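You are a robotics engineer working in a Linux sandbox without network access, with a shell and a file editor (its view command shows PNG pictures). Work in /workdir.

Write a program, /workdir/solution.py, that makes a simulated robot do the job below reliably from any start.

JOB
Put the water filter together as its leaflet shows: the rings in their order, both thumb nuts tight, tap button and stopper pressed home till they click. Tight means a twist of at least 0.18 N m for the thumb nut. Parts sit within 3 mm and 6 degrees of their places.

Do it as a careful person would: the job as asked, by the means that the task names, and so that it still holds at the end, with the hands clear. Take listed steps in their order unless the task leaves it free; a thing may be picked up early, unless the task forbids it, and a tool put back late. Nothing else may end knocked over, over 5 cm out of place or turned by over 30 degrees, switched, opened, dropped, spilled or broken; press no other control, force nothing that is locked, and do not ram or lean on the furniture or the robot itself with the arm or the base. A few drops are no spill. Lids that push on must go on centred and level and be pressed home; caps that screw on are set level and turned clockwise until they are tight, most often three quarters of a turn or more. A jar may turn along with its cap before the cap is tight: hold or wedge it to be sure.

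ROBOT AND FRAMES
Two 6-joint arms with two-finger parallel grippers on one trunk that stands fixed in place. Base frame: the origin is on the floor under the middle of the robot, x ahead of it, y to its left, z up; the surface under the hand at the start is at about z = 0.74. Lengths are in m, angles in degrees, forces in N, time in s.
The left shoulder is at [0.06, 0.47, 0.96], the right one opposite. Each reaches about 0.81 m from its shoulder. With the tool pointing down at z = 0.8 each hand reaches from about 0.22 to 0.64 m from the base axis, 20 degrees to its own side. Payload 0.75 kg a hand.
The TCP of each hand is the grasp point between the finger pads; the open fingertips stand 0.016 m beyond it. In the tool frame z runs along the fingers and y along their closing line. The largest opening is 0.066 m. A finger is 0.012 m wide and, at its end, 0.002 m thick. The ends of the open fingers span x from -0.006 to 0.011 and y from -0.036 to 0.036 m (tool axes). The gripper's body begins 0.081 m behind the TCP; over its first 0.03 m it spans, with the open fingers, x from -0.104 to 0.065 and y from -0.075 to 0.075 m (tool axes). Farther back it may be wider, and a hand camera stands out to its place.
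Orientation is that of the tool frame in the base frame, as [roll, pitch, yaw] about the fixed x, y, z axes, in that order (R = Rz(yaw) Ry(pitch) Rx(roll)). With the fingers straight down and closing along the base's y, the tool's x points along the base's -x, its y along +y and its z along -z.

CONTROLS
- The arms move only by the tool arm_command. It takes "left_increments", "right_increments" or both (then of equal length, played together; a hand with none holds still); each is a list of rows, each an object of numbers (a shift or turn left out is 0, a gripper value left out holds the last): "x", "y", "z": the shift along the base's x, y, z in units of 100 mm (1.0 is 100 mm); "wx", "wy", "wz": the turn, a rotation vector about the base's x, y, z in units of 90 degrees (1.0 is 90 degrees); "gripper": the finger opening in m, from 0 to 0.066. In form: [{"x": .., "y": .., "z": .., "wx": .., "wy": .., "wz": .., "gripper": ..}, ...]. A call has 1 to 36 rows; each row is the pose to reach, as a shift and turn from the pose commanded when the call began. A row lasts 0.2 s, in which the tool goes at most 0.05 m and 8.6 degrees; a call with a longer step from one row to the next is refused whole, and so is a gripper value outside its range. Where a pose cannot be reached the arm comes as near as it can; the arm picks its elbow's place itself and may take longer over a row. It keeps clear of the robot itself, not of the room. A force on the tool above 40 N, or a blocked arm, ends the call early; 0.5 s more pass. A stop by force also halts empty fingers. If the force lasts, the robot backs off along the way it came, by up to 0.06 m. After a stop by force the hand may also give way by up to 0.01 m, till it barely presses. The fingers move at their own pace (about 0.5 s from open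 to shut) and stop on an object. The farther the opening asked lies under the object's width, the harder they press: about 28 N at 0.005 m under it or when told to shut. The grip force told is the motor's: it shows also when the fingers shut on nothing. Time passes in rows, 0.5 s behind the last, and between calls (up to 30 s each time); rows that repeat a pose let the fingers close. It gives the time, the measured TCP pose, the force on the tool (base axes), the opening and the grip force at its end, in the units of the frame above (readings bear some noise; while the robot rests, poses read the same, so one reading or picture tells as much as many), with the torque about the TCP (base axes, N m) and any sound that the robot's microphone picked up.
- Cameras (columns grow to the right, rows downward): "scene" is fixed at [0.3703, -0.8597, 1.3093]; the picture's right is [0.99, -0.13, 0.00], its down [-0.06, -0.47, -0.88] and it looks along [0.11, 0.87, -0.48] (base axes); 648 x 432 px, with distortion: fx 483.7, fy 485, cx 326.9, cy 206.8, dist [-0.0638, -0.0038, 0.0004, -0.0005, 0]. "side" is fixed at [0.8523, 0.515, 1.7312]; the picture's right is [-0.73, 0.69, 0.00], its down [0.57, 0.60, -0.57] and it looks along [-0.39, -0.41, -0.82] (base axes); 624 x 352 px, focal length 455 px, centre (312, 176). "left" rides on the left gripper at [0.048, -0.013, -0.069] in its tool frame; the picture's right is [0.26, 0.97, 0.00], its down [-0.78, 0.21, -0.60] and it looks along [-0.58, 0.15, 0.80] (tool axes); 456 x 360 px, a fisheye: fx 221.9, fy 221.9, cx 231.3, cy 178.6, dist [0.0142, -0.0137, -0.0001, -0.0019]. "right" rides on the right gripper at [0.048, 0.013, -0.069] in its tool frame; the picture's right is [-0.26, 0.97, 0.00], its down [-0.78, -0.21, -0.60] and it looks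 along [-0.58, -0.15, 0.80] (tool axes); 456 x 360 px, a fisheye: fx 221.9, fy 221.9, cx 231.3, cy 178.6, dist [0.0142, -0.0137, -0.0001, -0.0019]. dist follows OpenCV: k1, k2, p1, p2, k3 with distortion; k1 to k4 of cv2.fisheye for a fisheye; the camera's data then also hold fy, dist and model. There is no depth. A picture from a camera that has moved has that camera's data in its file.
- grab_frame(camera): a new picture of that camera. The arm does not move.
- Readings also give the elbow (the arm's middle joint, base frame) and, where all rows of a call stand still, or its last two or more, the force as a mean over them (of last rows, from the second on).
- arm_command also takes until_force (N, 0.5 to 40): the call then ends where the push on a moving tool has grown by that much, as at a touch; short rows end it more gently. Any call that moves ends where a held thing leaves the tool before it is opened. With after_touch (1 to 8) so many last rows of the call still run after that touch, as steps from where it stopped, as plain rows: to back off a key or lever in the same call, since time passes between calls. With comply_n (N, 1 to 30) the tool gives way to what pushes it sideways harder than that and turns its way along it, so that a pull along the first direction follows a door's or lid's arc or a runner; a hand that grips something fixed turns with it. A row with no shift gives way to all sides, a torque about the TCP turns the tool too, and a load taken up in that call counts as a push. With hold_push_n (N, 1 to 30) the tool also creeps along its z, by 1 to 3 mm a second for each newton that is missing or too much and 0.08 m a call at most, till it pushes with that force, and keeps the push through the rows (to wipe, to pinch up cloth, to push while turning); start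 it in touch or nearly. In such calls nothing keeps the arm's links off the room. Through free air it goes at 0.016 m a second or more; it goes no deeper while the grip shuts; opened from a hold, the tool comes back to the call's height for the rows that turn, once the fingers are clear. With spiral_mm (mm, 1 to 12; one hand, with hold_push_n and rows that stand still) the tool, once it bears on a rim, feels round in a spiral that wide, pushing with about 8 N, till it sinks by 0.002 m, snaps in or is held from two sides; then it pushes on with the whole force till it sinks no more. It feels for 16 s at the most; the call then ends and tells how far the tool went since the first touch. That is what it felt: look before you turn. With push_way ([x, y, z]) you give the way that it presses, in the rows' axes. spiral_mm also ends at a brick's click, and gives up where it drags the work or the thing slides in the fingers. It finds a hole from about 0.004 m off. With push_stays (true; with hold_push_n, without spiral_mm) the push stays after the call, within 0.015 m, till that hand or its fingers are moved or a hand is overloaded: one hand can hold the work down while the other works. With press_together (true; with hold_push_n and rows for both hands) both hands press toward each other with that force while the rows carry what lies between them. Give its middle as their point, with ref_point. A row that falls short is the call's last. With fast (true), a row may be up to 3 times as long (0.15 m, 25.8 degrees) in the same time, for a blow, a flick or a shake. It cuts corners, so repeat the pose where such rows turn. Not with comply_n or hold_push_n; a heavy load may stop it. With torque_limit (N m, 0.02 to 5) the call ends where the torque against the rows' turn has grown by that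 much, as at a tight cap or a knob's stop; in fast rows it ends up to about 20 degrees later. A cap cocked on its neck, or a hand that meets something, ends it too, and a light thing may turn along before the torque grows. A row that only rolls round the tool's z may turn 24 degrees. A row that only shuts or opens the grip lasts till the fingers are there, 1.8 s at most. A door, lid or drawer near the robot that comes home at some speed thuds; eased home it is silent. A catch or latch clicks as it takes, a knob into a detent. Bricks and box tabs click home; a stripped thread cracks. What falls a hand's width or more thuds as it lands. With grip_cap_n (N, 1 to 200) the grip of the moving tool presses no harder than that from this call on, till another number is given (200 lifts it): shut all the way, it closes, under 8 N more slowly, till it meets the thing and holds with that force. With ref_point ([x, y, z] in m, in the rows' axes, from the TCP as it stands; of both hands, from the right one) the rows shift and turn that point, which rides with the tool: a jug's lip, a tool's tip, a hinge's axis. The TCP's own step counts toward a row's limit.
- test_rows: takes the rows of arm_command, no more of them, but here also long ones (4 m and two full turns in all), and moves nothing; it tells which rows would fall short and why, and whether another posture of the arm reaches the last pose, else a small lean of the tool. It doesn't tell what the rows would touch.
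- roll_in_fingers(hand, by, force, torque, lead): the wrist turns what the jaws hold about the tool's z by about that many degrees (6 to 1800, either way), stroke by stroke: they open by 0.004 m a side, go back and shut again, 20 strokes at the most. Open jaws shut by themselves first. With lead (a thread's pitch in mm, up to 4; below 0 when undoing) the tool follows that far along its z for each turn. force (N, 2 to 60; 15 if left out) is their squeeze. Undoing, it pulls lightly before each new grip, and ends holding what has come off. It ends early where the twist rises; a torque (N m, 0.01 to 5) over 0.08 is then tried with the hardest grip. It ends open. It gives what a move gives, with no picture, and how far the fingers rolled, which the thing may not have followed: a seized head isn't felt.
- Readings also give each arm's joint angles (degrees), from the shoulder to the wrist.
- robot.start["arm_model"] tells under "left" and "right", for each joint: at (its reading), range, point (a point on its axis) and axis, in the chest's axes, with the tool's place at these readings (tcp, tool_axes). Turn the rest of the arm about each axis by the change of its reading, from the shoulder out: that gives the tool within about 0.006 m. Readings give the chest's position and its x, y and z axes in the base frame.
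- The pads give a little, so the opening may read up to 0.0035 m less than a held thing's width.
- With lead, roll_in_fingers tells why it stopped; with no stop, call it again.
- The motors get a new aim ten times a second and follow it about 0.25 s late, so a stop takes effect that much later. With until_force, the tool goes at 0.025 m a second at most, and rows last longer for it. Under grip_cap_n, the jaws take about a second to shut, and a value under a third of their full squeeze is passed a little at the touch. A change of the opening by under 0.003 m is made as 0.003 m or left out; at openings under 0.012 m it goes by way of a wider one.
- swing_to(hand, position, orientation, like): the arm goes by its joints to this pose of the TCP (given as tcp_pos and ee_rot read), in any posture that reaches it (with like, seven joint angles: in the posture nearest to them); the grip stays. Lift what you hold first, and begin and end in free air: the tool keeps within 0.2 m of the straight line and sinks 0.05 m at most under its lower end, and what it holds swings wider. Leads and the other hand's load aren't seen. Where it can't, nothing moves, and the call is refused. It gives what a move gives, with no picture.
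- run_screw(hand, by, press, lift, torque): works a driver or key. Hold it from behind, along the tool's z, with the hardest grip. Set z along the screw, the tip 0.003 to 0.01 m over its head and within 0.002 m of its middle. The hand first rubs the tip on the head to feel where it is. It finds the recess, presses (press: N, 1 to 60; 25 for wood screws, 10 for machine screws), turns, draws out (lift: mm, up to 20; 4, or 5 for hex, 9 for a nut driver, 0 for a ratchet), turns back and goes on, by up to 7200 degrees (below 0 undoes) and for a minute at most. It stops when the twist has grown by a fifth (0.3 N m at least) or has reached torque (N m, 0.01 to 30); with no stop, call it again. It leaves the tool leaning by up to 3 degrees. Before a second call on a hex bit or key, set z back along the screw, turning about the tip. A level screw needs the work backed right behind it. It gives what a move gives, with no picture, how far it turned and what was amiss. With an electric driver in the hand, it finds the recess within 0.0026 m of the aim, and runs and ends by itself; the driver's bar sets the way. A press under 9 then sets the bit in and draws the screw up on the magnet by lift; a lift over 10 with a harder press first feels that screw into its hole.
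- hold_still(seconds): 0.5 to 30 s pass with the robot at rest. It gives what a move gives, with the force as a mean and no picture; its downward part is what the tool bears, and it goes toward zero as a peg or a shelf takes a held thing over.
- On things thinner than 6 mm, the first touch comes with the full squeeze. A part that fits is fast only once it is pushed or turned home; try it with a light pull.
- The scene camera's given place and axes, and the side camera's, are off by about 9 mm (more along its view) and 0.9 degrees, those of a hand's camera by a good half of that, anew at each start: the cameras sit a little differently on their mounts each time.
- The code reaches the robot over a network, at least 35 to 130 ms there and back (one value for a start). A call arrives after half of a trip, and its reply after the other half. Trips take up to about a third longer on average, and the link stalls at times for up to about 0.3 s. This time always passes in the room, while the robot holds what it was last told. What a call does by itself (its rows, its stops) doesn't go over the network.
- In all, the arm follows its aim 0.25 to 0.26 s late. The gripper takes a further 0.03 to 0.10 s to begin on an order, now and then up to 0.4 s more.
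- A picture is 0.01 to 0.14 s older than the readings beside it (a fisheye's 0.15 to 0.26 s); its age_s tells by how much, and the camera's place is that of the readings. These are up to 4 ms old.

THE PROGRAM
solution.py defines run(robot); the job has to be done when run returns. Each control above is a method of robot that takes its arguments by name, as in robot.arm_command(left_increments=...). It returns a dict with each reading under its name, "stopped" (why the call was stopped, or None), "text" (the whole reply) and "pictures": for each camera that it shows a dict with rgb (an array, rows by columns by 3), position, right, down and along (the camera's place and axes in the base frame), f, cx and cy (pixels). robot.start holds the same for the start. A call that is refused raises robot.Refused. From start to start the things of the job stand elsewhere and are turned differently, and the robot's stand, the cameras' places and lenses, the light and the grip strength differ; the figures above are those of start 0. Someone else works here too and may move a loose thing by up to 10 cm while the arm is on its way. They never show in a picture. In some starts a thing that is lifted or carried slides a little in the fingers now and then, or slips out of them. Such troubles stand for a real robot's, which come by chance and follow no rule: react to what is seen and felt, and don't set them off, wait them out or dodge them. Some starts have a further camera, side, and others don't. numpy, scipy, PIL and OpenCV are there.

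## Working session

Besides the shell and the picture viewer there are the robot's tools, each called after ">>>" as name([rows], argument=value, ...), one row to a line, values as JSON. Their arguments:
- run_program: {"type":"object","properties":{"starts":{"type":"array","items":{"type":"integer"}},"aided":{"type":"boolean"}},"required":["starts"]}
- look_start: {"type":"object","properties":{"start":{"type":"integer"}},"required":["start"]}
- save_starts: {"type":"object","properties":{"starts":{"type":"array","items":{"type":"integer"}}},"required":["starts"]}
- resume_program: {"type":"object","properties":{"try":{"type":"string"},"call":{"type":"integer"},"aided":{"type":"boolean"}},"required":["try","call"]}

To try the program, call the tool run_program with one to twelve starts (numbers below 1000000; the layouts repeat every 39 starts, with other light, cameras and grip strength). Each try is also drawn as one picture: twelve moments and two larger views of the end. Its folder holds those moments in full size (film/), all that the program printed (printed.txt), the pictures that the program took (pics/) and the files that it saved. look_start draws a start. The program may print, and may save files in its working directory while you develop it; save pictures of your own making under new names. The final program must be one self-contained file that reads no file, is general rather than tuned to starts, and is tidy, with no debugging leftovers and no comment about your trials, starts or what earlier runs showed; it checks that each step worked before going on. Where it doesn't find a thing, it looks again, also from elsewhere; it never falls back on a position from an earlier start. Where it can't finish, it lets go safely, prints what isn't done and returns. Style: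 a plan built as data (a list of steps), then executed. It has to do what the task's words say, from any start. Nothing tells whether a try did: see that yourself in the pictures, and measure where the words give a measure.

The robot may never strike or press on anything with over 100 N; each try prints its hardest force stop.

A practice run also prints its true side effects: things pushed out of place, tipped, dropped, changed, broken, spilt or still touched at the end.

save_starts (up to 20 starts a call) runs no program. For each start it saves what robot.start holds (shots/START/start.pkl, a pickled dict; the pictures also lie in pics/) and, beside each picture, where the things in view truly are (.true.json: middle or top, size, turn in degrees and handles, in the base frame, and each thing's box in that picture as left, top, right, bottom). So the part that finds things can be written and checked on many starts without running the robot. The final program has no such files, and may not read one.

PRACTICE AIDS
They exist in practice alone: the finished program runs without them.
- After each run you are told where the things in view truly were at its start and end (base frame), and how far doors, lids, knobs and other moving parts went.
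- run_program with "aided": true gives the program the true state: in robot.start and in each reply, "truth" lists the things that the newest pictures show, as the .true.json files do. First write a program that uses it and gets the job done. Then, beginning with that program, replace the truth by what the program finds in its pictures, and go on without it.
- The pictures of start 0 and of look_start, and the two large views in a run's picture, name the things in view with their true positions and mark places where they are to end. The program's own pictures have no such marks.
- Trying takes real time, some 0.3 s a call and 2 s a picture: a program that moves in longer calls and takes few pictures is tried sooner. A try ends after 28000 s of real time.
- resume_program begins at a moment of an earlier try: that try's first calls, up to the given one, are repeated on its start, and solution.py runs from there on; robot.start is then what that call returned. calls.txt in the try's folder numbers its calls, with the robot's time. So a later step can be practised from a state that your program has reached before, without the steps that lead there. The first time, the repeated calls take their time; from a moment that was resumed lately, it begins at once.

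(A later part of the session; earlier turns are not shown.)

```bash
cd /workdir; cat src/k_looking.py
```

```text
# ---------------------------------------------------------------- looking around

REST = np.radians([5, -28, 112, 0, 95, 5])
TOUR = np.radians([[25, -21, 116, -11, 84, 126], [22, -17, 114, -24, 102, -4], [14, 9, 85, -24, 81, -122],
                   [-6, 36, 47, -29, 92, -122], [-28, 21, 72, -27, 68, -79], [-68, 25, 60, 20, 77, -129],
                   [-56, 13, 74, -2, 97, -47], [-48, -3, 102, 14, 104, 25], [-68, 0, 98, 35, 91, 83],
                   [-36, 37, 43, 37, 100, 92], [-33, -25, 123, 34, 68, 74], [4, 20, 68, 8, 100, 25]])
MIRROR = {"left": np.ones(6), "right": np.array([-1, 1, 1, -1, 1, -1])}


class Looker:
    """Moves the arms through free air, one at a time, and keeps what is known of the room up to date."""

    def __init__(self, robot):
        self.arms = [Arm(robot, name) for name in HANDS]
        self.room = Room(self.arms)
        self.built, self.last_seen = {}, []

    @property
    def base(self):
        return self.built[BASE, 0]

    def loose(self, kind=None):
        return [thing for thing in self.room.around() if thing not in self.built.values() and kind in (None, thing.kind)]

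    def parked(self, arm):
        return abs(arm.angles - REST * MIRROR[arm.name]).max() < rad(5)

    def park(self, arm):
        if not self.parked(arm):
            arm.follow(self.room.route(arm, REST * MIRROR[arm.name], arm.opening))

    def travel(self, arm, posture, opening=None):
        if comfort(posture) < -LEEWAY:
            raise Trouble(f"the {arm.name} arm cannot reach that far")
        self.park(self.arms[arm is self.arms[0]])
        arm.follow(self.room.route(arm, posture, max(arm.opening, opening or 0)), opening)

    def rise(self, arm, least=0.02, way=UP):
        """Draws the hand straight back, at least so far and till it is in the clear."""
        heights = np.arange(0.005, 0.16, 0.005)
        postures = arm.calibration.angles(shifted(np.tile(arm.tool, (len(heights), 1, 1)), heights[:, None] * way))
        clear = (self.room.clearance(arm, postures, arm.opening, arm.held, leeway=LEEWAY) > 0.012) & (heights >= least)
        count = min(np.append(clear, True).argmax() + 1, np.append(comfort(postures) < -0.7 * LEEWAY, True).argmax())
        if count:
            arm.follow(postures[:count][::-2][::-1])

    def tour(self):
        """Views of the whole table, from both hands."""
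        views = []
        for arm in (arm for arm in self.arms if not arm.held):
            postures = TOUR * MIRROR[arm.name]
            for posture in postures[self.room.clearance(arm, postures, WIDE_OPEN) > 0.015] if self.room.things else postures:
                self.travel(arm, posture, WIDE_OPEN)
                views.append(arm.look())
        return views

    def look_at(self, point, distance, count=2, arms=None):
        """Views of a point from different sides."""
        views = []
        for _ in range(count):
            choices = [(*viewpoint(self.room, arm, point, distance, views), arm) for arm in arms or self.arms if not arm.held]
            _, posture, arm = min(choices, key=lambda choice: choice[0])
            if posture is not None:
                self.travel(arm, posture, WIDE_OPEN)
                views.append(arm.look())
        return views

    def survey(self):
        """Calibrates the arms and finds the things."""
        views, calibrations = self.tour(), [arm.calibration for arm in self.arms]
        for arm in calibrations:
            own = [view for view in views if view.calibration is arm]
            mount = mount_from_fingers([view.picture for view in own], arm.read_mount, own[-1].opening)
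            arm.expected[12:] = arm.errors[12:] = difference(arm.read_mount, mount)
        doubtful = take_stock(self.room, views)
        self.built[BASE, 0] = self.room.things[0]
        for arm in self.arms:
            views += self.look_at(carry(self.base.pose, [0.03, 0, 0.15]), 0.1, 4, [arm])
        adjust(views, self.room.things, (4, 3, 2, 2), cameras=True, calibrations=calibrations)
        if agreement(views, self.base, self.room.things) < 0.3:
            raise Trouble("the filter's base was not found")
        self.settle_doubts(doubtful)
        self.search(KINDS, views)

    def forget(self, thing):
        if thing in self.room.things:
            self.room.things.remove(thing)
            self.last_seen.append(thing.place)

    def inspect(self, thing):
        """Looks at a part from near by. Gives it as it truly lies, or None if it is not there."""
        views = self.look_at(thing.place + thing.kind.top * UP, 0.035 + thing.kind.radius)
        self.room.things = [other for other in self.room.things if other is not thing]
        if thing.kind.colour:
            kinds = [kind for kind in KINDS if kind.colour == thing.kind.colour and self.room.lacks(kind)]
            score, found = recognise(self.room, views, kinds, thing.place, guess=thing)
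        else:
            found = replace(thing, spread=LOOSE)
            score = refit(views, found, self.room.things) + 0.15
        if score < 0.5:
            self.last_seen.append(thing.place)
            return None
        self.room.things.append(found)
        return found

    def settle_doubts(self, guesses):
        for guess in guesses:
            if self.room.lacks(guess.kind) and self.room.gap_at(guess.place) > 0.004 and not self.inspect(guess):
                self.last_seen.pop()

    def search(self, kinds, views=()):
        """Looks for lacking things of these kinds: round where they were last, where the view was poor, and all over."""
        views, places, self.last_seen = list(views), self.last_seen, []
        for look in ("near", "hidden", "all", "hidden"):
            if not any(self.room.lacks(kind) for kind in kinds):
                break
            if look == "near":
                new = [view for place in places for view in self.look_at(np.r_[place[:2], PART_HEIGHT], 0.17, 3)]
            elif look == "all":
                views, new = [], self.tour()
            else:
                new = [view for place in (hidden_places(self.room, views)[:4] if views else ())
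                       for view in self.look_at(np.r_[place, PART_HEIGHT], 0.14)]
            if new:
                views += new
                self.take_in(views)

    def take_in(self, views):
        """Drops the things that the views show to be gone, and adds those that are new."""
        for thing in self.loose():
            near = [view for view in best_views(views, thing.place, self.room.around(thing), 3)
                    if norm(view.camera()[:3, 3] - thing.place) < 0.33]
            if len(near) > 1 and agreement(near, thing, self.room.things) < 0.15:
                self.forget(thing)
        find_large(self.room, views)
        self.settle_doubts(find_small(self.room, views))

    def assembly(self, spread):
        """The base and what is built on it, as one thing."""
        places = carry(inverse(self.base.pose), [part.place for part in self.built.values()])
        tubes = [part.kind.tubes + [0, 0, z, z, x, y] for part, (x, y, z) in zip(self.built.values(), places)]
        return Thing(Kind("filter", None, 1e3 * np.vstack(tubes)), self.base.pose, spread)

    def apart_from_base(self):
        return [thing for thing in self.room.things if thing not in self.built.values()]

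    def base_stands(self, view):
        """Whether a view shows the base where it is thought to be."""
        seen = self.assembly(STANDING * [0.1, 0.1, 1, 1, 1, 0.2])
        return (refit([view], seen, self.apart_from_base(), (5, 3, 2, 2)) > 0.3
                and norm(carry(seen.pose - self.base.pose, RODS.tubes[:, [4, 5, 3]]), axis=1).max() < 0.002)

    def shift_base(self, new):
        change = new @ inverse(self.base.pose)
        for thing in self.built.values():
            thing.pose = change @ thing.pose

    def measure_base(self, views, guesses):
        """Moves the base to where the views show it, starting from guessed poses. Tells whether they do show it."""
        assembly = self.assembly(STANDING)
        trials = [replace(assembly, pose=guess) for guess in guesses]
        scores = [refit(views, trial, self.apart_from_base()) for trial in trials]
        if max(scores) > 0.33:
            self.shift_base(trials[np.argmax(scores)].pose)
        return max(scores) > 0.33

    def find_base_again(self):
        """Makes sure where the base stands, in case it has been moved."""
        def look_closely():
            views = self.look_at(carry(self.base.pose, [0.03, 0, 0.19]), 0.12, 5)
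            return self.measure_base(views, [self.base.pose @ spun(angle) for angle in (0, 0.1, -0.1)])

        if self.built and not look_closely():
            views = self.tour()
            found = find_base(views, Overhead(views)).pose
            if not (self.measure_base(views, [found, pose(found[:3, 3], self.base.pose[:3, :3])]) and look_closely()):
                raise Trouble("the filter's base is not where it was")
```

```bash
cd /workdir; cat src/l_handling.py
```

```text
# ---------------------------------------------------------------- handling the parts

FINGERTIP = np.array([0.0075, 0.0, 0.016])
TAP_HANDLE = Kind("tap", None, [(0, 11, -12, 11)], grip=(22, 2, 0))
FEELING_OFFSETS = [np.zeros(3)] * 3 + [0.0018 * slanted(90, rad(heading)) for heading in (0, 180, 120, 300, 240, 60)]


def set_on(tool, held, goal):
    """The tool's pose, turned as little as can be, in which a held part lies as the goal does."""
    part = tool @ held.pose
    return pose(goal[:3, 3], turn_onto(part[:3, 2], goal[:3, 2]) @ part[:3, :3]) @ inverse(held.pose)


class Assembler(Looker):
    """Carries out the steps of the plan."""

    def __init__(self, robot):
        super().__init__(robot)
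        self.clicked, self.turned = set(), {}

    # ---- picking up and putting down

    def confirm(self, arm, thing):
        """Looks whether a part still lies where it did. Tells by how much it is seen beside that."""
        seen = replace(thing, spread=NEARLY)
        if refit([arm.look()], seen, self.room.around(thing)) < 0.3 or norm(seen.place - thing.place) > 0.005:
            raise Trouble(f"the {thing.kind.name} is no longer where it was")
        return seen.place - thing.place

    def pick(self, thing, move):
        arm, kind, back = move.arm, thing.kind, way_back(move.tool)
        self.travel(arm, arm.calibration.angles(shifted(move.tool, HEADROOM * back)), gap_for(kind))
        if arm.close_in(shifted(move.tool, self.confirm(arm, thing) * [1, 1, 0.5]), PINCH, -back) > 0.005:
            raise Trouble(f"something is in the way to the {kind.name}")
        arm.set_grip(0)
        if abs(arm.opening - kind.width + 0.001) > 0.3 * kind.width + 0.001:
            raise Trouble(f"the fingers missed the {kind.name}")
        held = inverse(move.tool) @ thing.pose
        thing.pose = held @ spun(math.atan2(-held[1, 0], held[1, 1]))
        thing.holder, thing.spread, arm.held = arm.calibration, GRIPPED, thing
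        self.rise(arm, HEADROOM, back)
        self.see_in_hand(arm, arm.look())

    def see_in_hand(self, arm, view):
        """Finds how the held part lies in the fingers."""
        thing, down = arm.held, -arm.tool[2, :3]
        if thing.kind is SEAT:
            thing.stretch = 1.0, np.clip((arm.opening + 0.001) / SEAT.width, 0.9, 1.0), 1.0
        turns = [*np.outer([0, -0.25, 0.25, -0.5, 0.5], [0, 1, 0]), *np.outer([-0.07, 0.07], thing.pose[:3, 0])]
        trials = [replace(thing, pose=shifted(turned_about(thing.pose, PINCH, vector), slide * down))
                  for slide in (0, 0.005) for vector in turns]
        scores = [refit([view], trial, (), (12, 8, 5, 3, 3)) - 0.1 * angle_between(trial.axis, thing.axis) for trial in trials]
        thing.pose = trials[np.argmax(scores)].pose
        if refit([view], thing, (), (3, 2)) < 0.3 or arm.opening < 0.5 * thing.kind.width:
            raise Trouble(f"the {thing.kind.name} does not lie well in the fingers")

    def hover(self, arm, stop):
        """Carries the held part over a stop. Gives the tool's pose at that stop."""
        tools = stop.pose @ SPINS @ inverse(arm.held.pose)
        costs = rate_tools(self.room, arm, tools, arm.held.kind, stop, spare=-0.002)
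        if not np.isfinite(costs).any():
            raise Trouble(f"the {arm.held.kind.name} cannot be put down as it lies in the fingers")
        self.travel(arm, arm.calibration.angles(shifted(tools[costs.argmin()], stop.headroom * UP)))
        return tools[costs.argmin()]

    def release(self, arm):
        thing = arm.held
        thing.pose, thing.holder, thing.stretch, arm.held = arm.tool @ thing.pose, None, Thing.stretch, None
        return thing

    def let_go(self, arm, narrow=False):
        thing = self.release(arm)
        arm.relax()
        arm.set_grip(max(gap_for(thing.kind, narrow), arm.opening + 0.008))
        self.rise(arm, HEADROOM, UP if narrow else way_back(arm.tool))
        return thing

    def set_down(self, arm, stop):
        tool = self.hover(arm, stop)
        arm.go_straight(shifted(tool, 0.01 * UP), 0.008)
        arm.lower(tool[2, 3] - 0.008)
        return self.let_go(arm)

    # ---- making room

    def fetch(self, thing, keep_free=()):
        """Takes a part to a free place, first moving what keeps the hand from it."""
        for limit in (5.0, 5.5, np.inf):
            others = [*self.room.around(thing), *keep_free]
            places = free_places(self.room, thing.kind, others)
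            move = plan_fetch(self.room, thing, places, others)
            if move and move.cost < limit:
                break
            blocker = find_blocker(self.room, thing)
            if places and limit < np.inf and not keep_free and blocker in self.loose():
                self.fetch(self.inspected(blocker), [Thing(BASE, shifted(thing.pose, -0.02 * UP))])
            elif places and limit < np.inf and not keep_free and self.room_to_draw():
                self.draw_base()
        else:
            raise Trouble(f"the {thing.kind.name} is out of reach")
        self.pick(thing, move)
        return self.set_down(move.arm, move.stop)

    def inspected(self, thing):
        found = self.inspect(thing)
        if found is None:
            raise Trouble(f"the {thing.kind.name} is no longer where it was")
        return found

    def drawn_base(self):
        """The base as it would stand after a pull on its tap, towards the robot."""
        return Thing(BASE, shifted(self.base.pose, 0.05 * unit(self.base.pose[:3, 0] - [0.6, 0, 0])))

    def room_to_draw(self):
        return len(self.built) == 1 and self.room.beyond_board(self.drawn_base().place)[:2].max() < -0.07

    def draw_base(self):
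        """Draws the base nearer by its tap, after clearing the way."""
        ghost, tap = self.drawn_base(), pose([*TAP.tubes[0, 4:], 0.051])
        for thing in self.loose():
            gaps = norm(np.array([ghost.place, (ghost.pose @ tap)[:3, 3]])[:, :2] - thing.place[:2], axis=1) - thing.kind.radius
            if gaps[0] < BASE.radius + 0.012 or gaps[1] < 0.06 * (thing.kind.top > 0.02):
                self.fetch(self.inspected(thing), [ghost])
        grasps, grasp_costs = square_grasps(TAP_HANDLE)
        rated = [rate_grasps(self.room, grasps, TAP_HANDLE, Stop(base.pose @ tap, [base, *self.loose()], final=True)) for base in (self.base, ghost)]
        costs = rated[0][1] + rated[1][1] + grasp_costs
        if not np.isfinite(costs).any():
            raise Trouble("the tap is out of reach")
        best = np.unravel_index(costs.argmin(), costs.shape)
        arm, tool, shift = self.arms[best[0]], rated[0][0][best], ghost.place - self.base.place
        self.travel(arm, arm.calibration.angles(shifted(tool, HEADROOM * UP)), gap_for(TAP_HANDLE, True))
        if not self.base_stands(arm.look()) or arm.close_in(tool, PINCH) > 0.005:
            raise Trouble("the base is not where it was")
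        arm.set_grip(0)
        arm.go_straight(shifted(tool, shift), 0.004, push=5 * unit(shift), free=False)
        arm.relax()
        handle = carry(arm.tool, PINCH)
        heading = spun(math.atan2(*(handle - self.base.place)[1::-1]))
        self.shift_base(shifted(heading, np.r_[handle[:2] - carry(heading, tap[:3, 3])[:2], BOARD]))
        arm.set_grip(gap_for(TAP_HANDLE))
        self.rise(arm, HEADROOM)
        self.find_base_again()

    def prepare(self):
        """Brings the base within reach, and fetches the parts that the hand could not get at when their turn comes."""
        ghosts = self.finished_filter()
        while self.room_to_draw() and not all(
                within_reach(self.room, step.kind, self.goal(step, [self.base, *list(ghosts.values())[:index]], ghosts[step]))
                for index, step in enumerate(ghosts)):
            self.draw_base()
            ghosts = self.finished_filter()
        for kind in KINDS[1:]:
            for thing in self.loose(kind):
                earlier = [ghost for ghost in self.finished_filter().values() if KINDS.index(ghost.kind) < KINDS.index(kind)]
                if thing in self.room.things and not within_reach(self.room, kind, Stop(thing.pose, self.room.around(thing) + earlier)):
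                    self.fetch(self.inspected(thing))

    def finished_filter(self):
        """For each step that fits a part, that part as it will stand."""
        ghosts, supports = {}, {BASE: self.base}
        for step in PLAN:
            if step.action == "fit":
                ghosts[step] = supports[step.kind] = Thing(step.kind, supports[step.support].pose @ pose(1e-3 * np.array(step.place)))
        return ghosts

    # ---- the steps

    def goal(self, step, things, ghost=None):
        place = ghost.place if ghost else carry(self.built[step.support, 0].pose, 1e-3 * np.array(step.place))
        return Stop(pose(place), things, 1e-3 * step.drop, True)

    def choose(self, step):
        """The part for a step: one that lies at its place already, else the one farthest to that side."""
        self.search([step.kind])
        if not self.loose(step.kind):
            raise Trouble(f"no {step.kind.name} was found")
        place = self.goal(step, []).pose[:3, 3]
        return max(self.loose(step.kind), key=lambda thing: (norm(thing.place[:2] - place[:2]) < 0.03,
                                                             thing.place[1] * (place - self.base.place)[1]))

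    def bring(self, step):
        """Gets a part for the step into a hand, in a grasp that serves at its place, unless it lies there already."""
        part = None
        for _ in range(6):
            part = self.inspect(part if part in self.loose(step.kind) else self.choose(step))
            if part not in self.loose(step.kind):
                continue
            goal = self.goal(step, self.room.around(part))
            if norm(part.place - goal.pose[:3, 3]) < 0.0025:
                return part
            move = plan_move(self.room, part, goal)
            if move is None:
                part = self.fetch(part)
                continue
            self.pick(part, move)
            if move.stop.final:
                return part
            self.set_down(move.arm, move.stop)
        raise Trouble(f"the {step.kind.name} could not be gripped as its place asks")

    def line_up(self, arm, step, offset):
        """Brings the held part just over where it will first touch. Gives the tool's height with the part home."""
        part, goal = arm.held, shifted(self.goal(step, []).pose, offset)
        tool = self.hover(arm, self.goal(step, self.room.around()))
        for count in range(7):
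            better, foot = set_on(tool, part, goal), carry(part.pose, part.kind.bottom * UP)
            if norm(difference(tool, better)[3:]) > rad(6):
                tool = self.hover(arm, self.goal(step, self.room.around()))
                better = set_on(tool, part, goal)
            arm.close_in(shifted(better, (1e-3 * step.slide + 0.003) * UP), foot)
            self.see_in_hand(arm, arm.look())
            seen = arm.tool @ part.pose
            aside = norm((carry(seen, part.kind.bottom * UP) - goal[:3, 3])[:2])
            if aside < (5e-4 + 0.006 * part.kind.radius) * (1 + 0.15 * count) and tilt_of(seen) < 2.5 + 0.3 * count:
                return arm.tool[2, 3] - (seen - goal)[2, 3]
        raise Trouble(f"the {step.kind.name} could not be lined up")

    def slide_on(self, arm, step):
        """Lowers the held part into its place and lets go. Where it catches, it is lifted and tried again, then a little aside."""
        snaps, measured = arm.snaps, False
        for count, offset in enumerate(FEELING_OFFSETS):
            self.hover(arm, self.goal(step, self.room.around()))
            view = arm.look()
            self.see_in_hand(arm, view)
            if not measured and (count == 2 or not self.base_stands(view)):
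                self.find_base_again()
                measured = True
            if arm.lower(self.line_up(arm, step, offset)) < min(0.012, 4.3e-4 * step.slide):
                if arm.snaps > snaps:
                    self.clicked.add(step.kind)
                return self.let_go(arm, narrow=True)
            arm.relax()
            self.rise(arm)
        raise Trouble(f"the {step.kind.name} does not go on")

    def fit(self, step):
        part, views = self.bring(step), []
        for arm in self.arms:
            if arm.held:
                self.slide_on(arm, step)
                views.append(arm.look())
        self.check(step, part, views)
        self.built[step.slot] = part

    def check(self, step, part, views):
        """Makes sure that a part sits in its place, and notes how exactly."""
        for again in (part.kind.radius > 0.05 or not views, True):
            part.pose, part.spread = self.goal(step, []).pose, NEARLY
            if again:
                views = views + self.look_at(part.place + part.kind.top * UP, 0.04 + part.kind.radius)
            score = refit(views, part, self.room.things, (6, 4, 3, 2, 2))
            miss = part.place - self.goal(step, []).pose[:3, 3]
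            if score > 0.35 and norm(miss) < 0.0028 and tilt_of(part.pose) < 5:
                part.pose = pose(part.place * [1, 1, 0] + (part.place - miss) * UP)
                return
        raise Trouble(f"the {part.kind.name} does not sit in its place")

    def press(self, step):
        """Presses a part home with the shut fingertips, harder and harder till it clicks."""
        part = self.built[step.slot]
        if step.kind in self.clicked:
            return
        turns = [grasp_pose(step.kind, lean)[:3, :3] for lean in range(6, 66, 6)]
        touches = np.array([pose((part.kind.top + 0.008) * UP - R @ FINGERTIP, R) for R in turns])
        tools, costs = rate_grasps(self.room, touches, step.kind, Stop(part.pose, self.room.around(part), final=True))
        best = np.unravel_index((costs + 0.1 * np.arange(len(turns))).argmin(), costs.shape)
        if not np.isfinite(costs[best]):
            raise Trouble(f"the {step.kind.name} is out of reach")
        arm = self.arms[best[0]]
        self.travel(arm, arm.calibration.angles(shifted(tools[best], 0.035 * UP)), WIDE_OPEN)
        tool = shifted(tools[best], self.confirm(arm, part))
        arm.set_grip(0)
        arm.close_in(tool, FINGERTIP)
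        snaps = arm.snaps
        arm.lower(arm.tool[2, 3] - 0.016)
        touching = arm.angles[None]
        for force in np.arange(4, step.force + 1, 4):
            if arm.snaps == snaps:
                arm.follow(touching, push=-force * UP, free=False)
        arm.relax()
        self.rise(arm, HEADROOM)
        if arm.snaps == snaps:
            raise Trouble(f"the {step.kind.name} did not click")
        self.clicked.add(step.kind)
        part.pose = shifted(part.pose, UP * (self.goal(step, []).pose[2, 3] - part.place[2]))

    def stroke(self, arm, nut, count, push):
        """Grips a nut and turns it about its axis, as seen in the fingers. Tells after how many steps the twist stopped it."""
        arm.set_grip(0)
        seen = replace(nut, spread=UPRIGHT)
        if abs(arm.opening - NUT.width) > 0.005 or refit([arm.look()], seen, (), (8, 5, 3, 2)) < 0.3:
            raise Trouble("the fingers missed the thumb nut")
        nut.pose, start = pose(seen.place), arm.tool
        postures = arm.calibration.angles(np.array([turned_about(start, nut.place, -rad(STROKE_STEP) * index * UP) for index in range(count)]))
        try:
            arm.follow(postures[1::OPT['skip']], push=-push * UP, free=False, torque_limit=0.25)
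            reached = count
        except Stopped:
            reached = int(norm(postures - arm.angles, axis=1).argmin())
        arm.relax()
        arm.set_grip(gap_for(NUT, True))
        return reached

    def tighten(self, step):
        """Turns a nut clockwise, stroke by stroke, till the twist stops a stroke and then another at its very start."""
        nut = self.built[step.slot]
        nut.pose = planned = shifted(self.goal(step, []).pose, 0.004 * UP)
        arm, tools = plan_stroke(self.room, nut)
        at = middle = len(tools) // 2
        self.travel(arm, arm.calibration.angles(shifted(tools[at], NUT_HEADROOM * UP)), gap_for(NUT, True))
        if not self.base_stands(arm.look()) or arm.close_in(tools[at], PINCH) > 0.005:
            raise Trouble("the base is not where it was")
        stalls, turned = 0, self.turned.get(step.slot, 0)
        while stalls < 2:
            if turned > 11 * 360 or norm(nut.place - planned[:3, 3]) > 0.015:
                raise Trouble("the thumb nut does not turn tight")
            arm.follow(arm.calibration.angles(shifted(tools[:at + 1:2][::-1], nut.place - planned[:3, 3])))
            at = self.stroke(arm, nut, len(tools), 12 if turned > 4 * 360 else OPT['push'])
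            stalls = 0 if at == len(tools) else stalls + 1 if at < 10 else 1
            turned += STROKE_STEP * at
            self.turned[step.slot] = min(turned, 5 * 360)
        arm.follow(arm.calibration.angles(shifted(tools[min(at, middle):middle + 1], nut.place - planned[:3, 3])))
        self.rise(arm, HEADROOM)
        view = arm.look()
        if norm((nut.place - planned[:3, 3])[:2]) > 0.0015:
            self.find_base_again()
        self.check(step, nut, [view])

    def recover(self):
        """Gets the hands clear after trouble, and puts down what they still hold."""
        for arm in self.arms:
            if arm.held or not self.parked(arm):
                arm.relax()
                if arm.held and arm.opening < 0.5 * arm.held.kind.width:
                    self.forget(self.release(arm))
                if not arm.held:
                    arm.set_grip(arm.opening + 0.012)
                self.rise(arm, 0.02)
            if arm.held:
                self.put_aside(arm)

    def put_aside(self, arm):
        kind, others = arm.held.kind, self.room.around()
        for axis in (UP, (arm.tool @ arm.held.pose)[:3, 2], *(slanted(90, heading) for heading in HEADINGS), -UP):
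            for place in free_places(self.room, kind, others):
                stop = Stop(lying(kind, place, axis, BOARD), others)
                if np.isfinite(rate_tools(self.room, arm, stop.pose @ SPINS @ inverse(arm.held.pose), kind, stop)).any():
                    return self.set_down(arm, stop)
        raise Trouble(f"there is no place to put the {kind.name} down")


# ---------------------------------------------------------------- the job

ATTEMPTS = 7


def insist(robot, worker, action, *arguments):
    """Does something, and after trouble recovers and tries again. Gives the last trouble, or None once it has worked."""
    trouble = None
    for _ in range(ATTEMPTS):
        try:
            if trouble:
                worker.recover()
                worker.find_base_again()
            action(*arguments)
            return None
        except (Trouble, robot.Refused) as error:
            trouble = error
    return trouble


def run(robot):
    worker = Assembler(robot)
    to_do = list(PLAN)
    trouble = insist(robot, worker, worker.survey)
    if not trouble:
        insist(robot, worker, worker.prepare)
    while to_do and not trouble:
        trouble = insist(robot, worker, getattr(worker, to_do[0].action), to_do[0])
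        if not trouble:
            to_do.pop(0)
    try:
        worker.recover()
        for arm in worker.arms:
            worker.park(arm)
    except (Trouble, robot.Refused) as error:
        print(f"The hands are not clear: {error}.")
    if to_do:
        print(f"Stopped, because {trouble}. Not done: {', '.join(map(str, to_do))}.")
    else:
        print("The filter is put together.")
```

```bash
cd /workdir; cat summ.py; cat w6.py; cat dev.py; cat w5.py; cat w3.py; ls runs | tail -12
```

```text
import sys,glob,re
for d in sorted(sum((glob.glob(f'runs/{a}*') for a in sys.argv[1:]),[])):
    try: L=open(d+'/out.txt').read().split('\n')
    except: continue
    out=[]; cur=None; xx={}
    for l in L:
        m=re.match(r'(survey|prepare|fit|press|tighten) \[(\d+) (\d+)s\] ?(.*)',l)
        if m:
            w=m[4].split(); name=m[1] if not w else m[1][0]+':'+w[2][:4].replace('tap','btn')+('-' if w[-1]=='-39' else '')
            if w and w[2]=='tank': name='f:lid'
            if not cur or cur['n']!=name: cur=dict(n=name,c=int(m[2]),ev=[]); out.append(cur)
        elif cur:
            s=l.strip(); ev=cur['ev']
            if s.startswith('XX'): ev.append('X('+' '.join(s.split()[3:]).replace('the ','')[:38]+')')
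            elif s.startswith('line_up'): ev.append('L')
            elif s.startswith('=see_in_hand') and ev and ev[-1][0]=='L' and l.startswith('    '): ev[-1]+='.'
            elif s.startswith('set_down'): ev.append('S')
            elif s.startswith('fetch'): ev.append('F')
            elif s.startswith('draw_base'): ev.append('D')
            elif s.startswith('find_base_again'): ev.append('B')
            elif s.startswith('=inspect  from'): ev.append('?')
            elif s.startswith('=stroke'): ev.append('s') if not(ev and ev[-1][0]=='s') else ev.__setitem__(-1,'s%d'%(int(ev[-1][1:] or 1)+1))
            elif s.startswith('!!') and 'torque' in s: ev.append('T')
            elif s.startswith('!!') and 'snap' not in s: ev.append('!('+' '.join(s.split()[2:]).replace('None','').replace('stopped in row','')[:50]+')')
    print(d[5:],' | '.join(f"{o['n']}@{o['c']} "+' '.join(o['ev'][:14]) for o in out if o['ev'] not in ([],['L.'],['L..'],['L...'])),'|| last',out[-1]['n'] if out else '',L[-2][:60])
from dev import *
import types
P=pickle.load(open('v/picks.pkl','rb'))
def test(kind,name=None,show=False):
    E=[]
    for p in P:
        if p['kind']!=(name or kind.name): continue
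        v=p['view']; t=Thing(kind,p['nominal'].copy(),GRIPPED,v.calibration); arm=types.SimpleNamespace(held=t,tool=p['T'],opening=v.opening)
        try: Assembler.see_in_hand(None,arm,v)
        except Trouble: print('trouble')
        R=p['pose'][:3,:3]; d=difference(p['pose'],t.pose); top=R.T@(carry(t.pose,kind.top*UP)-carry(p['pose'],kind.top*UP)); s=np.sign(R[0,0])
        e=np.r_[top*1e3*[s,s,1],np.degrees(d[3:5])*s,agreement([v],t)]; E.append(e)
        if show: print(p['run'],v.h,'lean %.0f'%(180-tilt_of(p['T'])),'tilt %.0f'%p['tilt'],e.round(2))
    E=np.array(E); m=np.median(E,0); print(kind.name,len(E),'median',m,'mad',1.5*np.median(abs(E-m),0),'max',abs(E).max(0))
if __name__=='__main__':
    for k in KINDS[1:8]: test(k,show=k in(BUTTON,CANDLE))
import sys,glob
for _f in sorted(glob.glob('/workdir/src/*.py')): exec(compile(open(_f).read(),_f,'exec'))
from lib_dev import *
np.set_printoptions(precision=2,suppress=True,linewidth=200)
def eul(e): return Rotation.from_euler('xyz',e,degrees=True).as_matrix()
def dots(a,uvs,k=2,col=(0,255,0),r=12):
    for u in uvs: cv2.circle(a,tuple(np.rint(((u+.5)*k-.5)*16).astype(int)),r,col,-1,cv2.LINE_AA,4)
    return a
from scipy.optimize import least_squares
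KIND={k.name:k for k in KINDS}; KIND['filter base']=BASE
def true_thing(o):
    k=KIND[o['name']]; c=np.array(o['centre'])
    if k is BASE:
        y=rad(o['yaw']); return Thing(k,pose([c[0]-0.0195*math.sin(y),c[1]+0.0195*math.cos(y),BOARD],turn([0,0,y-math.pi/2])),np.array([1e-3,1e-3,1e-5,1e-5,1e-5,0.01]))
    if o['tilt']==0:
        z=min((TABLE,BOARD),key=lambda z:abs(z-o['foot_top_z'][0])); c[2]=z-k.bottom if abs(z-o['foot_top_z'][0])<0.002 else c[2]
        return Thing(k,pose(c),np.array([3e-4,3e-4,1e-4,1e-4,1e-4,1e-4]))
def log_views(run,cals=None):
    log=pickle.load(open(run+'/log.pkl','rb')); st=log[0][2]; out=[]; last=st
    cals=cals or {h:Calibration([0.06,0.47 if h=='left' else -0.47,0.96],inverse(pose(st[h+'_tcp_pos'],eul(st[h+'_ee_rot'])))@Picture(st['pictures'][h]).read_pose) for h in HANDS}
    for i,(name,k,r) in enumerate(log):
        if 'left_tcp_pos' in r: last=r
        if name=='grab_frame' and k['camera'] in HANDS:
            h=k['camera']; v=View(Picture(r['pictures'][h]),cals[h],cals[h].read_angles(pose(last[h+'_tcp_pos'],eul(last[h+'_ee_rot']))),last[h+'_opening']); v.i=i; v.h=h; v.truth=r.get('truth'); out.append(v)
    return out,cals,log
def overlay(v,things,k=2,others=(),gam=1):
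    a=up((255*(v.picture.rgb/255.)**gam).astype(np.uint8),k)
    for t in things:
        e=expected_edges(v,t,list(things)+list(others))
        if e: dots(a,e.pixels[e.outline],k,r=10+2*k); dots(a,e.pixels[~e.outline],k,(255,0,255),r=10+2*k)
    return a
import time
def survey_views(run):
    V,cals,log=log_views(run)
    for h,c in cals.items():
        vs=[v for v in V if v.h==h]; M=mount_from_fingers([v.picture for v in vs],c.read_mount,vs[0].opening)
        c.expected[12:]=c.errors[12:]=difference(c.read_mount,M)
    return V,cals,log
def ortho(V,z,f,cell=0.002):
    xs=np.arange(0.78,0.16,-cell); ys=np.arange(0.68,-0.68,-cell); G=np.stack([*np.meshgrid(xs,ys,indexing='ij'),np.full((len(xs),len(ys)),z)],-1); S=0;W=1e-6
    for v in V:
        C=v.camera(); P=carry(inverse(C),G.reshape(-1,3)); d=norm(P,axis=1); ok=d<0.6; ok[ok]=v.sees(P[ok],[],C); w=(ok*((C[2,3]-z)/d**2)**2).reshape(G.shape[:2])[...,None]
        S=S+w*v.picture.sample(v.picture.project(P).reshape(*G.shape[:2],2),f(v.picture)).reshape(*G.shape[:2],-1); W=W+w
    return S/W
def cached(s,run='030'):
    V,cals,log=survey_views(glob.glob(f'runs/{run}_start{s}')[0]); calibrate_roughly(V); return V,cals,log
def heat(m,top): a=(m[::-1,::-1]/top*255).clip(0,255).astype(np.uint8); return np.dstack([a]*3)
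def err(t,T):
    c=[np.array(o['centre']) for o in T if o['name']==t.kind.name]
    return min(((t.place-x)*1e3 for x in c),key=norm) if c else np.zeros(3)
def judge(room,V,T):
    tr=lambda t,G=np.eye(4): min([o for o in T if o['name']==t.kind.name],key=lambda o:norm(carry(G,t.place)-o['centre']),default=None)
    P=[(t.place,tr(t)['centre']) for t in room.things if tr(t) and tr(t)['tilt']==0 and norm(err(t,T))<20 and t.kind is not TANK]; A,B=np.array(P)[:,0],np.array(P)[:,1]
    R=Rotation.align_vectors(B-B.mean(0),A-A.mean(0))[0].as_matrix(); G=pose(B.mean(0)-R@A.mean(0),R); out=[]; worst=0
    for t in room.things:
        o=tr(t,G); a=agreement(best_views(V,t.place,[x for x in room.things if x is not t],6),t,room.things)
        if t.kind is BASE:
            b=[true_thing(o) for o in T if o['name']=='filter base'][0]; d=difference(b.pose,G@t.pose)*np.r_[[1e3]*3,[57.3]*3]; out.insert(0,f'base {d[[0,1,2,5]].round(1)}'+' BAD'*int(abs(d[5])>1.5))
        elif o is None: out.append(f'btn{t.place.round(2)} {tilt_of(t.pose):.0f} a{a:.2f}')
        else:
            e=norm(carry(G,t.place)-o['centre'])*1e3; ti=tilt_of(t.pose); dt=min(abs(ti-o['tilt']),abs(180-ti-o['tilt']) if t.kind.two_faced else 999); worst=max(worst,e)
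            if e>2.5 or dt>5 or a<0.55: out.append(f"{t.kind.name[:6]} e{e:.1f} tilt {ti:.0f}/{o['tilt']} a{a:.2f}")
    out+=[f'LACKS {k.name}' for k in KINDS if room.lacks(k)]
    return f'G{np.degrees(turn_vector(R)).round(1)}{((B-A).mean(0)*1e3).round(1)} worst {worst:.1f} | '+' | '.join(out)

View.tool=lambda v:v.camera()@inverse(v.calibration.mount())
class Run:
    def __init__(s,run):
        s.log=pickle.load(open(run+'/log.pkl','rb')); s.snaps=pickle.load(open(run+'/snaps.pkl','rb')); st=s.log[0][2]
        s.cals={h:Calibration([0.06,0.47 if h=='left' else -0.47,0.96],inverse(pose(st[h+'_tcp_pos'],eul(st[h+'_ee_rot'])))@Picture(st['pictures'][h]).read_pose) for h in HANDS}
        s.set(len(s.log))
    def snap(s,call): return [x for x in s.snaps if x['call']<=call][-1]
    def set(s,call):
        x=s.snap(call)
        for h,e in zip(HANDS,x['errors']): s.cals[h].errors=e.copy(); s.cals[h].expected[12:]=e[12:]
        s.things=[Thing(KIND[k],p.copy(),holder=None if h is None else s.cals[HANDS[h]]) for k,p,h,b in x['things']]; s.built=[t for t,y in zip(s.things,x['things']) if y[3]]; s.board=x['board']; return s.things
    def view(s,i):
        n,k,r=s.log[i]; h=k['camera']; last=[x[2] for x in s.log[:i] if 'left_tcp_pos' in x[2]][-1]; p=dict(r['pictures'][h]); p['rgb']=cv2.imdecode(p['rgb'],1)
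        v=View(Picture(p),s.cals[h],s.cals[h].read_angles(pose(last[h+'_tcp_pos'],eul(last[h+'_ee_rot']))),last[h+'_opening']); v.i=i; v.h=h; v.truth=r.get('truth'); return v
    def grabs(s,a=0,b=10**9): return [i for i,x in enumerate(s.log) if x[0]=='grab_frame' and a<=i<b]
from dev import *
def picks(runs):
    """first in-hand view of each pick, with the pose that the grasp geometry gives"""
    out=[]
    for run in runs:
        R=Run(run)
        for n,s in enumerate(R.snaps):
            if s['name']=='pick':
                nx=[x for x in R.snaps[n+1:] if x['name'] in('see_in_hand','recover')]
                if not nx or nx[0]['name']!='see_in_hand': continue
                c1=nx[0]['call']; R.set(s['call']); kind,P=s['thing'][0]; i=c1-1
                if R.log[i][0]!='grab_frame': continue
                v=R.view(i); h=v.h; j=[k for k in range(s['call'],c1) if R.log[k][0]=='arm_command' and R.log[k][1].get(h+'_increments',[{}])[-1].get('gripper')==0][-1]
                r=R.log[j][2]; c=R.cals[h]; T=c.tool(c.read_angles(pose(r[h+'_tcp_pos'],eul(r[h+'_ee_rot']))))
                H=inverse(T)@P; H=H@spun(math.atan2(-H[1,0],H[1,1])); y=H[1,3]; H[1,3]=0
                nom=[p for k,p,hh,b in nx[0]['things'] if hh is not None][0]
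                import copy; v.calibration=copy.deepcopy(c); v.known=(None,None)
                out.append(dict(run=run[5:],kind=kind,view=v,pose=H,nominal=nom,y=y,tilt=tilt_of(P),T=v.calibration.tool(v.angles)))
    return out
if __name__=='__main__':
    P=picks(sorted(sum((glob.glob(f'runs/{a}*') for a in sys.argv[1:]),[]))); pickle.dump(P,open('v/picks.pkl','wb')); print(len(P))
from dev import *
import dev
def groups(runs,kind,near=0.22):
    """(views, thing, others) for static or held things of a kind"""
    out=[]
    for run in runs:
        R=Run('runs/'+run); cur={}
        for i in R.grabs(R.snaps[1]['call']-16):
            R2=R; T=R.set(i+1) if i>=R.snaps[1]['call'] else R.set(R.snaps[1]['call'])
            v=None
            for t in T:
                if t.kind is kind:
                    v=v or R.view(i)
                    if t.holder not in (None,v.calibration): continue
                    L=v.locate(t,v.camera())
                    if norm(L[:3,3])<near+kind.radius and expected_edges(v,t,T):
                        if t.holder: t.spread=GRIPPED; out.append(([v],t,[]))
                        else:
                            key=tuple((t.place*200).round()); 
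                            t.spread=NEARLY
                            if key not in cur: cur[key]=([],t,[o for o in T if o is not t and not o.holder]); out.append(cur[key])
                            cur[key][0].append(v)
    return [g for g in out if refit(g[0],g[1],g[2],(5,3,2))>0.35]
def rims(G,kind,reach=3):
    rows={}; ag=[]
    for V,t,others in G:
        t.kind=kind; ag.append(refit(V,t,others,(3,2,2)))
        for v in V:
            e=expected_edges(v,t,others)
            if not e: continue
            off,w=nearest_edges(v.picture,e,reach,kind.colour)
            for p,s,o,ww in zip(e.points,e.slopes,off,w):
                for n,(inner,outer,lo,hi,x,y) in enumerate(kind.tubes):
                    r=math.hypot(p[0]-x,p[1]-y)
                    for rr in (inner,outer):
                        if abs(r-rr)<1e-6 and lo-1e-6<p[2]<hi+1e-6:
                            z=lo if abs(p[2]-lo)<1e-6 else hi if abs(p[2]-hi)<1e-6 else None
                            rows.setdefault((n,round(rr*1e3,1),None if z is None else round(z*1e3,1)),[]).append((s[:2]@[p[0]-x,p[1]-y]/r*1e-3,s[2]*1e-3,o,ww))
    print('agreement',np.round(ag,2),np.mean(ag).round(3))
    for key,r in sorted(rows.items(),key=str):
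        r=np.array(r); x=np.zeros(2)
        for sc in (3,1.5,1,.7,.7,.7):
            w=r[:,3]/(1+((r[:,2]-r[:,:2]@x)/sc)**2); H=(r[:,:2].T*w)@r[:,:2]+np.eye(2)*.5; x=np.linalg.solve(H,r[:,:2].T@(w*r[:,2]))
        print(' ',[float(k) if k is not None else k for k in key],'n',len(r),f'w{w.mean():.2f}','dr,dz',x.round(2),'sd',np.sqrt(np.diag(np.linalg.inv(H))).round(2))
if __name__=='__main__':
    runs=['037_start0','037_start20']
    G=groups(runs,CANDLE); rims(G,CANDLE)
    rims(G,Kind('c','white',[(22,26.8,-31,28),(4,24.5,25,31)]))
    G=groups(runs,NUT); rims(G,NUT)
034_start0
034_start20
035_start2
036_start2
037_start0
037_start20
038_start0
038_start2
038_start20
038_start3
038_start7
038_start9
```

```bash
cd /workdir; grep -n -A40 "^tighten" runs/038_start2/out.txt | cut -c1-200 | head -70
```

```text
253:tighten [893 1347s] tighten a thumb nut 39
254-  =plan_stroke right  116deg lean48 
255-  =base_stands  True a0.42 
256-  =close_in 0.0002975 aside[-0.1 -0.2] 
257-  =stroke  29/29 p0 [509.1  -2.1 971.8] a0.80 off[-1.7  0.3 -3.4] M0.2 true[0.51, -0.009, 0.971] yaw44.0 
258-  =stroke  29/29 p0 [509.5  -2.7 971.5] a0.85 off[0.1 0.4 5.6] M0.16 true[0.51, -0.01, 0.971] yaw-70.0 
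259-  =stroke  29/29 p0 [509.8  -3.  971. ] a0.86 off[-0.6  1.5  2.2] M0.1 true[0.511, -0.01, 0.971] yaw-180.0 
260-  =stroke  29/29 p0 [510.3  -3.5 970.6] a0.83 off[0.5 0.3 1.8] M0.19 true[0.511, -0.01, 0.97] yaw67.0 
261-  =stroke  29/29 p0 [510.   -3.2 970.3] a0.83 off[-1.1  1.1  0.6] M0.24 true[0.511, -0.01, 0.97] yaw-38.0 
262-  =stroke  29/29 p0 [510.1  -3.5 970. ] a0.84 off[ 0.4  1.6 -2.4] M0.21 true[0.511, -0.01, 0.97] yaw-150.0 
263-  =stroke  29/29 p0 [510.3  -4.1 969.7] a0.83 off[-0.1  1.8  2.4] M0.23 true[0.511, -0.01, 0.969] yaw99.0 
264-  =stroke  29/29 p0 [510.1  -3.4 969.3] a0.87 off[ 0.3  1.5 -5.2] M0.06 true[0.511, -0.01, 0.969] yaw-12.0 
265-  =stroke  29/29 p0 [510.   -3.5 968.6] a0.83 off[ 0.7  2.2 -0. ] M0.17 true[0.511, -0.01, 0.968] yaw-125.0 
266-  =stroke  29/29 p0 [510.2  -3.1 968.4] a0.85 off[-0.6  0.7  0.4] M0.16 true[0.511, -0.01, 0.968] yaw124.0 
267-  =stroke  29/29 p0 [510.5  -3.5 968.2] a0.86 off[1.9 1.1 0.6] M0.17 true[0.511, -0.01, 0.968] yaw12.0 
268-  =stroke  29/29 p0 [510.4  -3.4 967.6] a0.86 off[ 1.2  1.7 -3. ] M0.08 true[0.511, -0.01, 0.967] yaw-99.0 
269-  =stroke  29/29 p0 [510.6  -3.2 967.2] a0.85 off[-0.4  0.6  4.8] M0.15 true[0.511, -0.01, 0.967] yaw147.0 
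270-  =stroke  29/29 p12 [510.1  -3.6 966.7] a0.83 off[-0.3  0.6  2.2] M0.28 true[0.511, -0.01, 0.966] yaw35.0 
271-  =stroke  29/29 p12 [510.8  -3.9 966.4] a0.86 off[-0.6 -0.2 -2.5] M0.03 true[0.512, -0.011, 0.966] yaw-78.0 
272-  =stroke  29/29 p12 [511.   -4.  965.9] a0.86 off[ 0.6 -0.1 -2. ] M0.2 true[0.512, -0.011, 0.966] yaw172.0 
273-  =stroke  29/29 p12 [511.   -4.2 965.8] a0.85 off[-0.3 -0.2  1.6] M0.25 true[0.512, -0.011, 0.965] yaw58.0 
274-  =stroke  29/29 p12 [510.4  -4.3 965.2] a0.87 off[ 0.1  0.6 -0.1] M0.28 true[0.511, -0.011, 0.965] yaw-52.0 
275-  =stroke  29/29 p12 [510.3  -4.5 965. ] a0.82 off[-1.8 -0.7  0. ] M0.29 true[0.511, -0.012, 0.964] yaw-167.0 
276-  !! 1021 None stopped in row 25 (right hand): the torque grew by the amount asked; the commanded pose is now the measured one
277-  =stroke  24/29 p12 [510.   -5.  964.5] a0.85 off[ 1.9  1.4 10.8] M-0.29 true[0.511, -0.012, 0.964] yaw83.0 
278-  XX stroke Trouble the fingers missed the thumb nut
279-recover [1026 1716s] 
280-find_base_again [1029 1720s] 
281-  =measure_base  True [515.7  32.9] 170.8 a0.49 
282:tighten [1044 1767s] tighten a thumb nut 39
283-  =plan_stroke right  116deg lean48 
284-  =base_stands  True a0.44 
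285-  =close_in 0.0001824 aside[0.2 0.2] 
286-  !! 1057 None stopped in row 8 (right hand): the torque grew by the amount asked; the commanded pose is now the measured one
287-  =stroke  6/29 p12 [510.2 -10.4 966.7] a0.51 off[0.4 7.3 6.8] M-0.62 true[0.511, -0.012, 0.964] yaw-17.0 
288-  XX stroke Trouble the fingers missed the thumb nut
289-recover [1062 1794s] 
290-find_base_again [1065 1798s] 
291-  =measure_base  True [514.2  31.5] 172.1 a0.47 
292:tighten [1080 1845s] tighten a thumb nut 39
293-  =plan_stroke right  116deg lean48 
294-  =base_stands  True a0.38 
295-  =close_in 0.0006333 aside[-0.2  0.2] 
296-  !! 1093 None stopped in row 9 (right hand): the torque grew by the amount asked; the commanded pose is now the measured one
297-  =stroke  7/29 p12 [509.  -13.1 967.9] a0.36 off[0.8 5.9 7.1] M-0.58 true[0.51, -0.014, 0.964] yaw-38.0 
298-  XX stroke Trouble the fingers missed the thumb nut
299-recover [1098 1871s] 
300-find_base_again [1101 1876s] 
301-  =measure_base  True [512.8  30.6] 173.1 a0.47 
302:tighten [1116 1923s] tighten a thumb nut 39
303-  =plan_stroke right  116deg lean48 
304-  =base_stands  True a0.42 
305-  =close_in -0.001526 aside[-0.7 -0.9] 
306-  !! 1129 None stopped in row 9 (right hand): the torque grew by the amount asked; the commanded pose is now the measured one
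307-  =stroke  8/29 p12 [508.4 -15.4 967.7] a0.47 off[-1.1  9.2 -4.1] M-0.33 true[0.51, -0.014, 0.964] yaw-39.0 
308-  XX stroke Trouble the fingers missed the thumb nut
309-recover [1134 1951s] 
310-find_base_again [1137 1956s] 
311-  =measure_base  True [512.1  30.4] 173.6 a0.46 
312:tighten [1151 2001s] tighten a thumb nut 39
313-  =plan_stroke right  116deg lean48 
314-  =base_stands  True a0.40 
315-  =close_in 0.0008861 aside[ 0.7 -0. ] 
316-  !! 1164 None stopped in row 3 (right hand): the torque grew by the amount asked; the commanded pose is now the measured one
317-  =stroke  1/29 p12 [508.1 -14.  967.5] a0.48 off[-0.8  3.7  2.7] M-0.33 true[0.509, -0.015, 0.964] yaw-46.0 
318-  XX stroke Trouble the fingers missed the thumb nut
319-recover [1169 2026s] 
320-find_base_again [1172 2030s] 
321-  =measure_base  True [511.9  29.7] 173.3 a0.46 
322:tighten [1187 2077s] tighten a thumb nut 39
```

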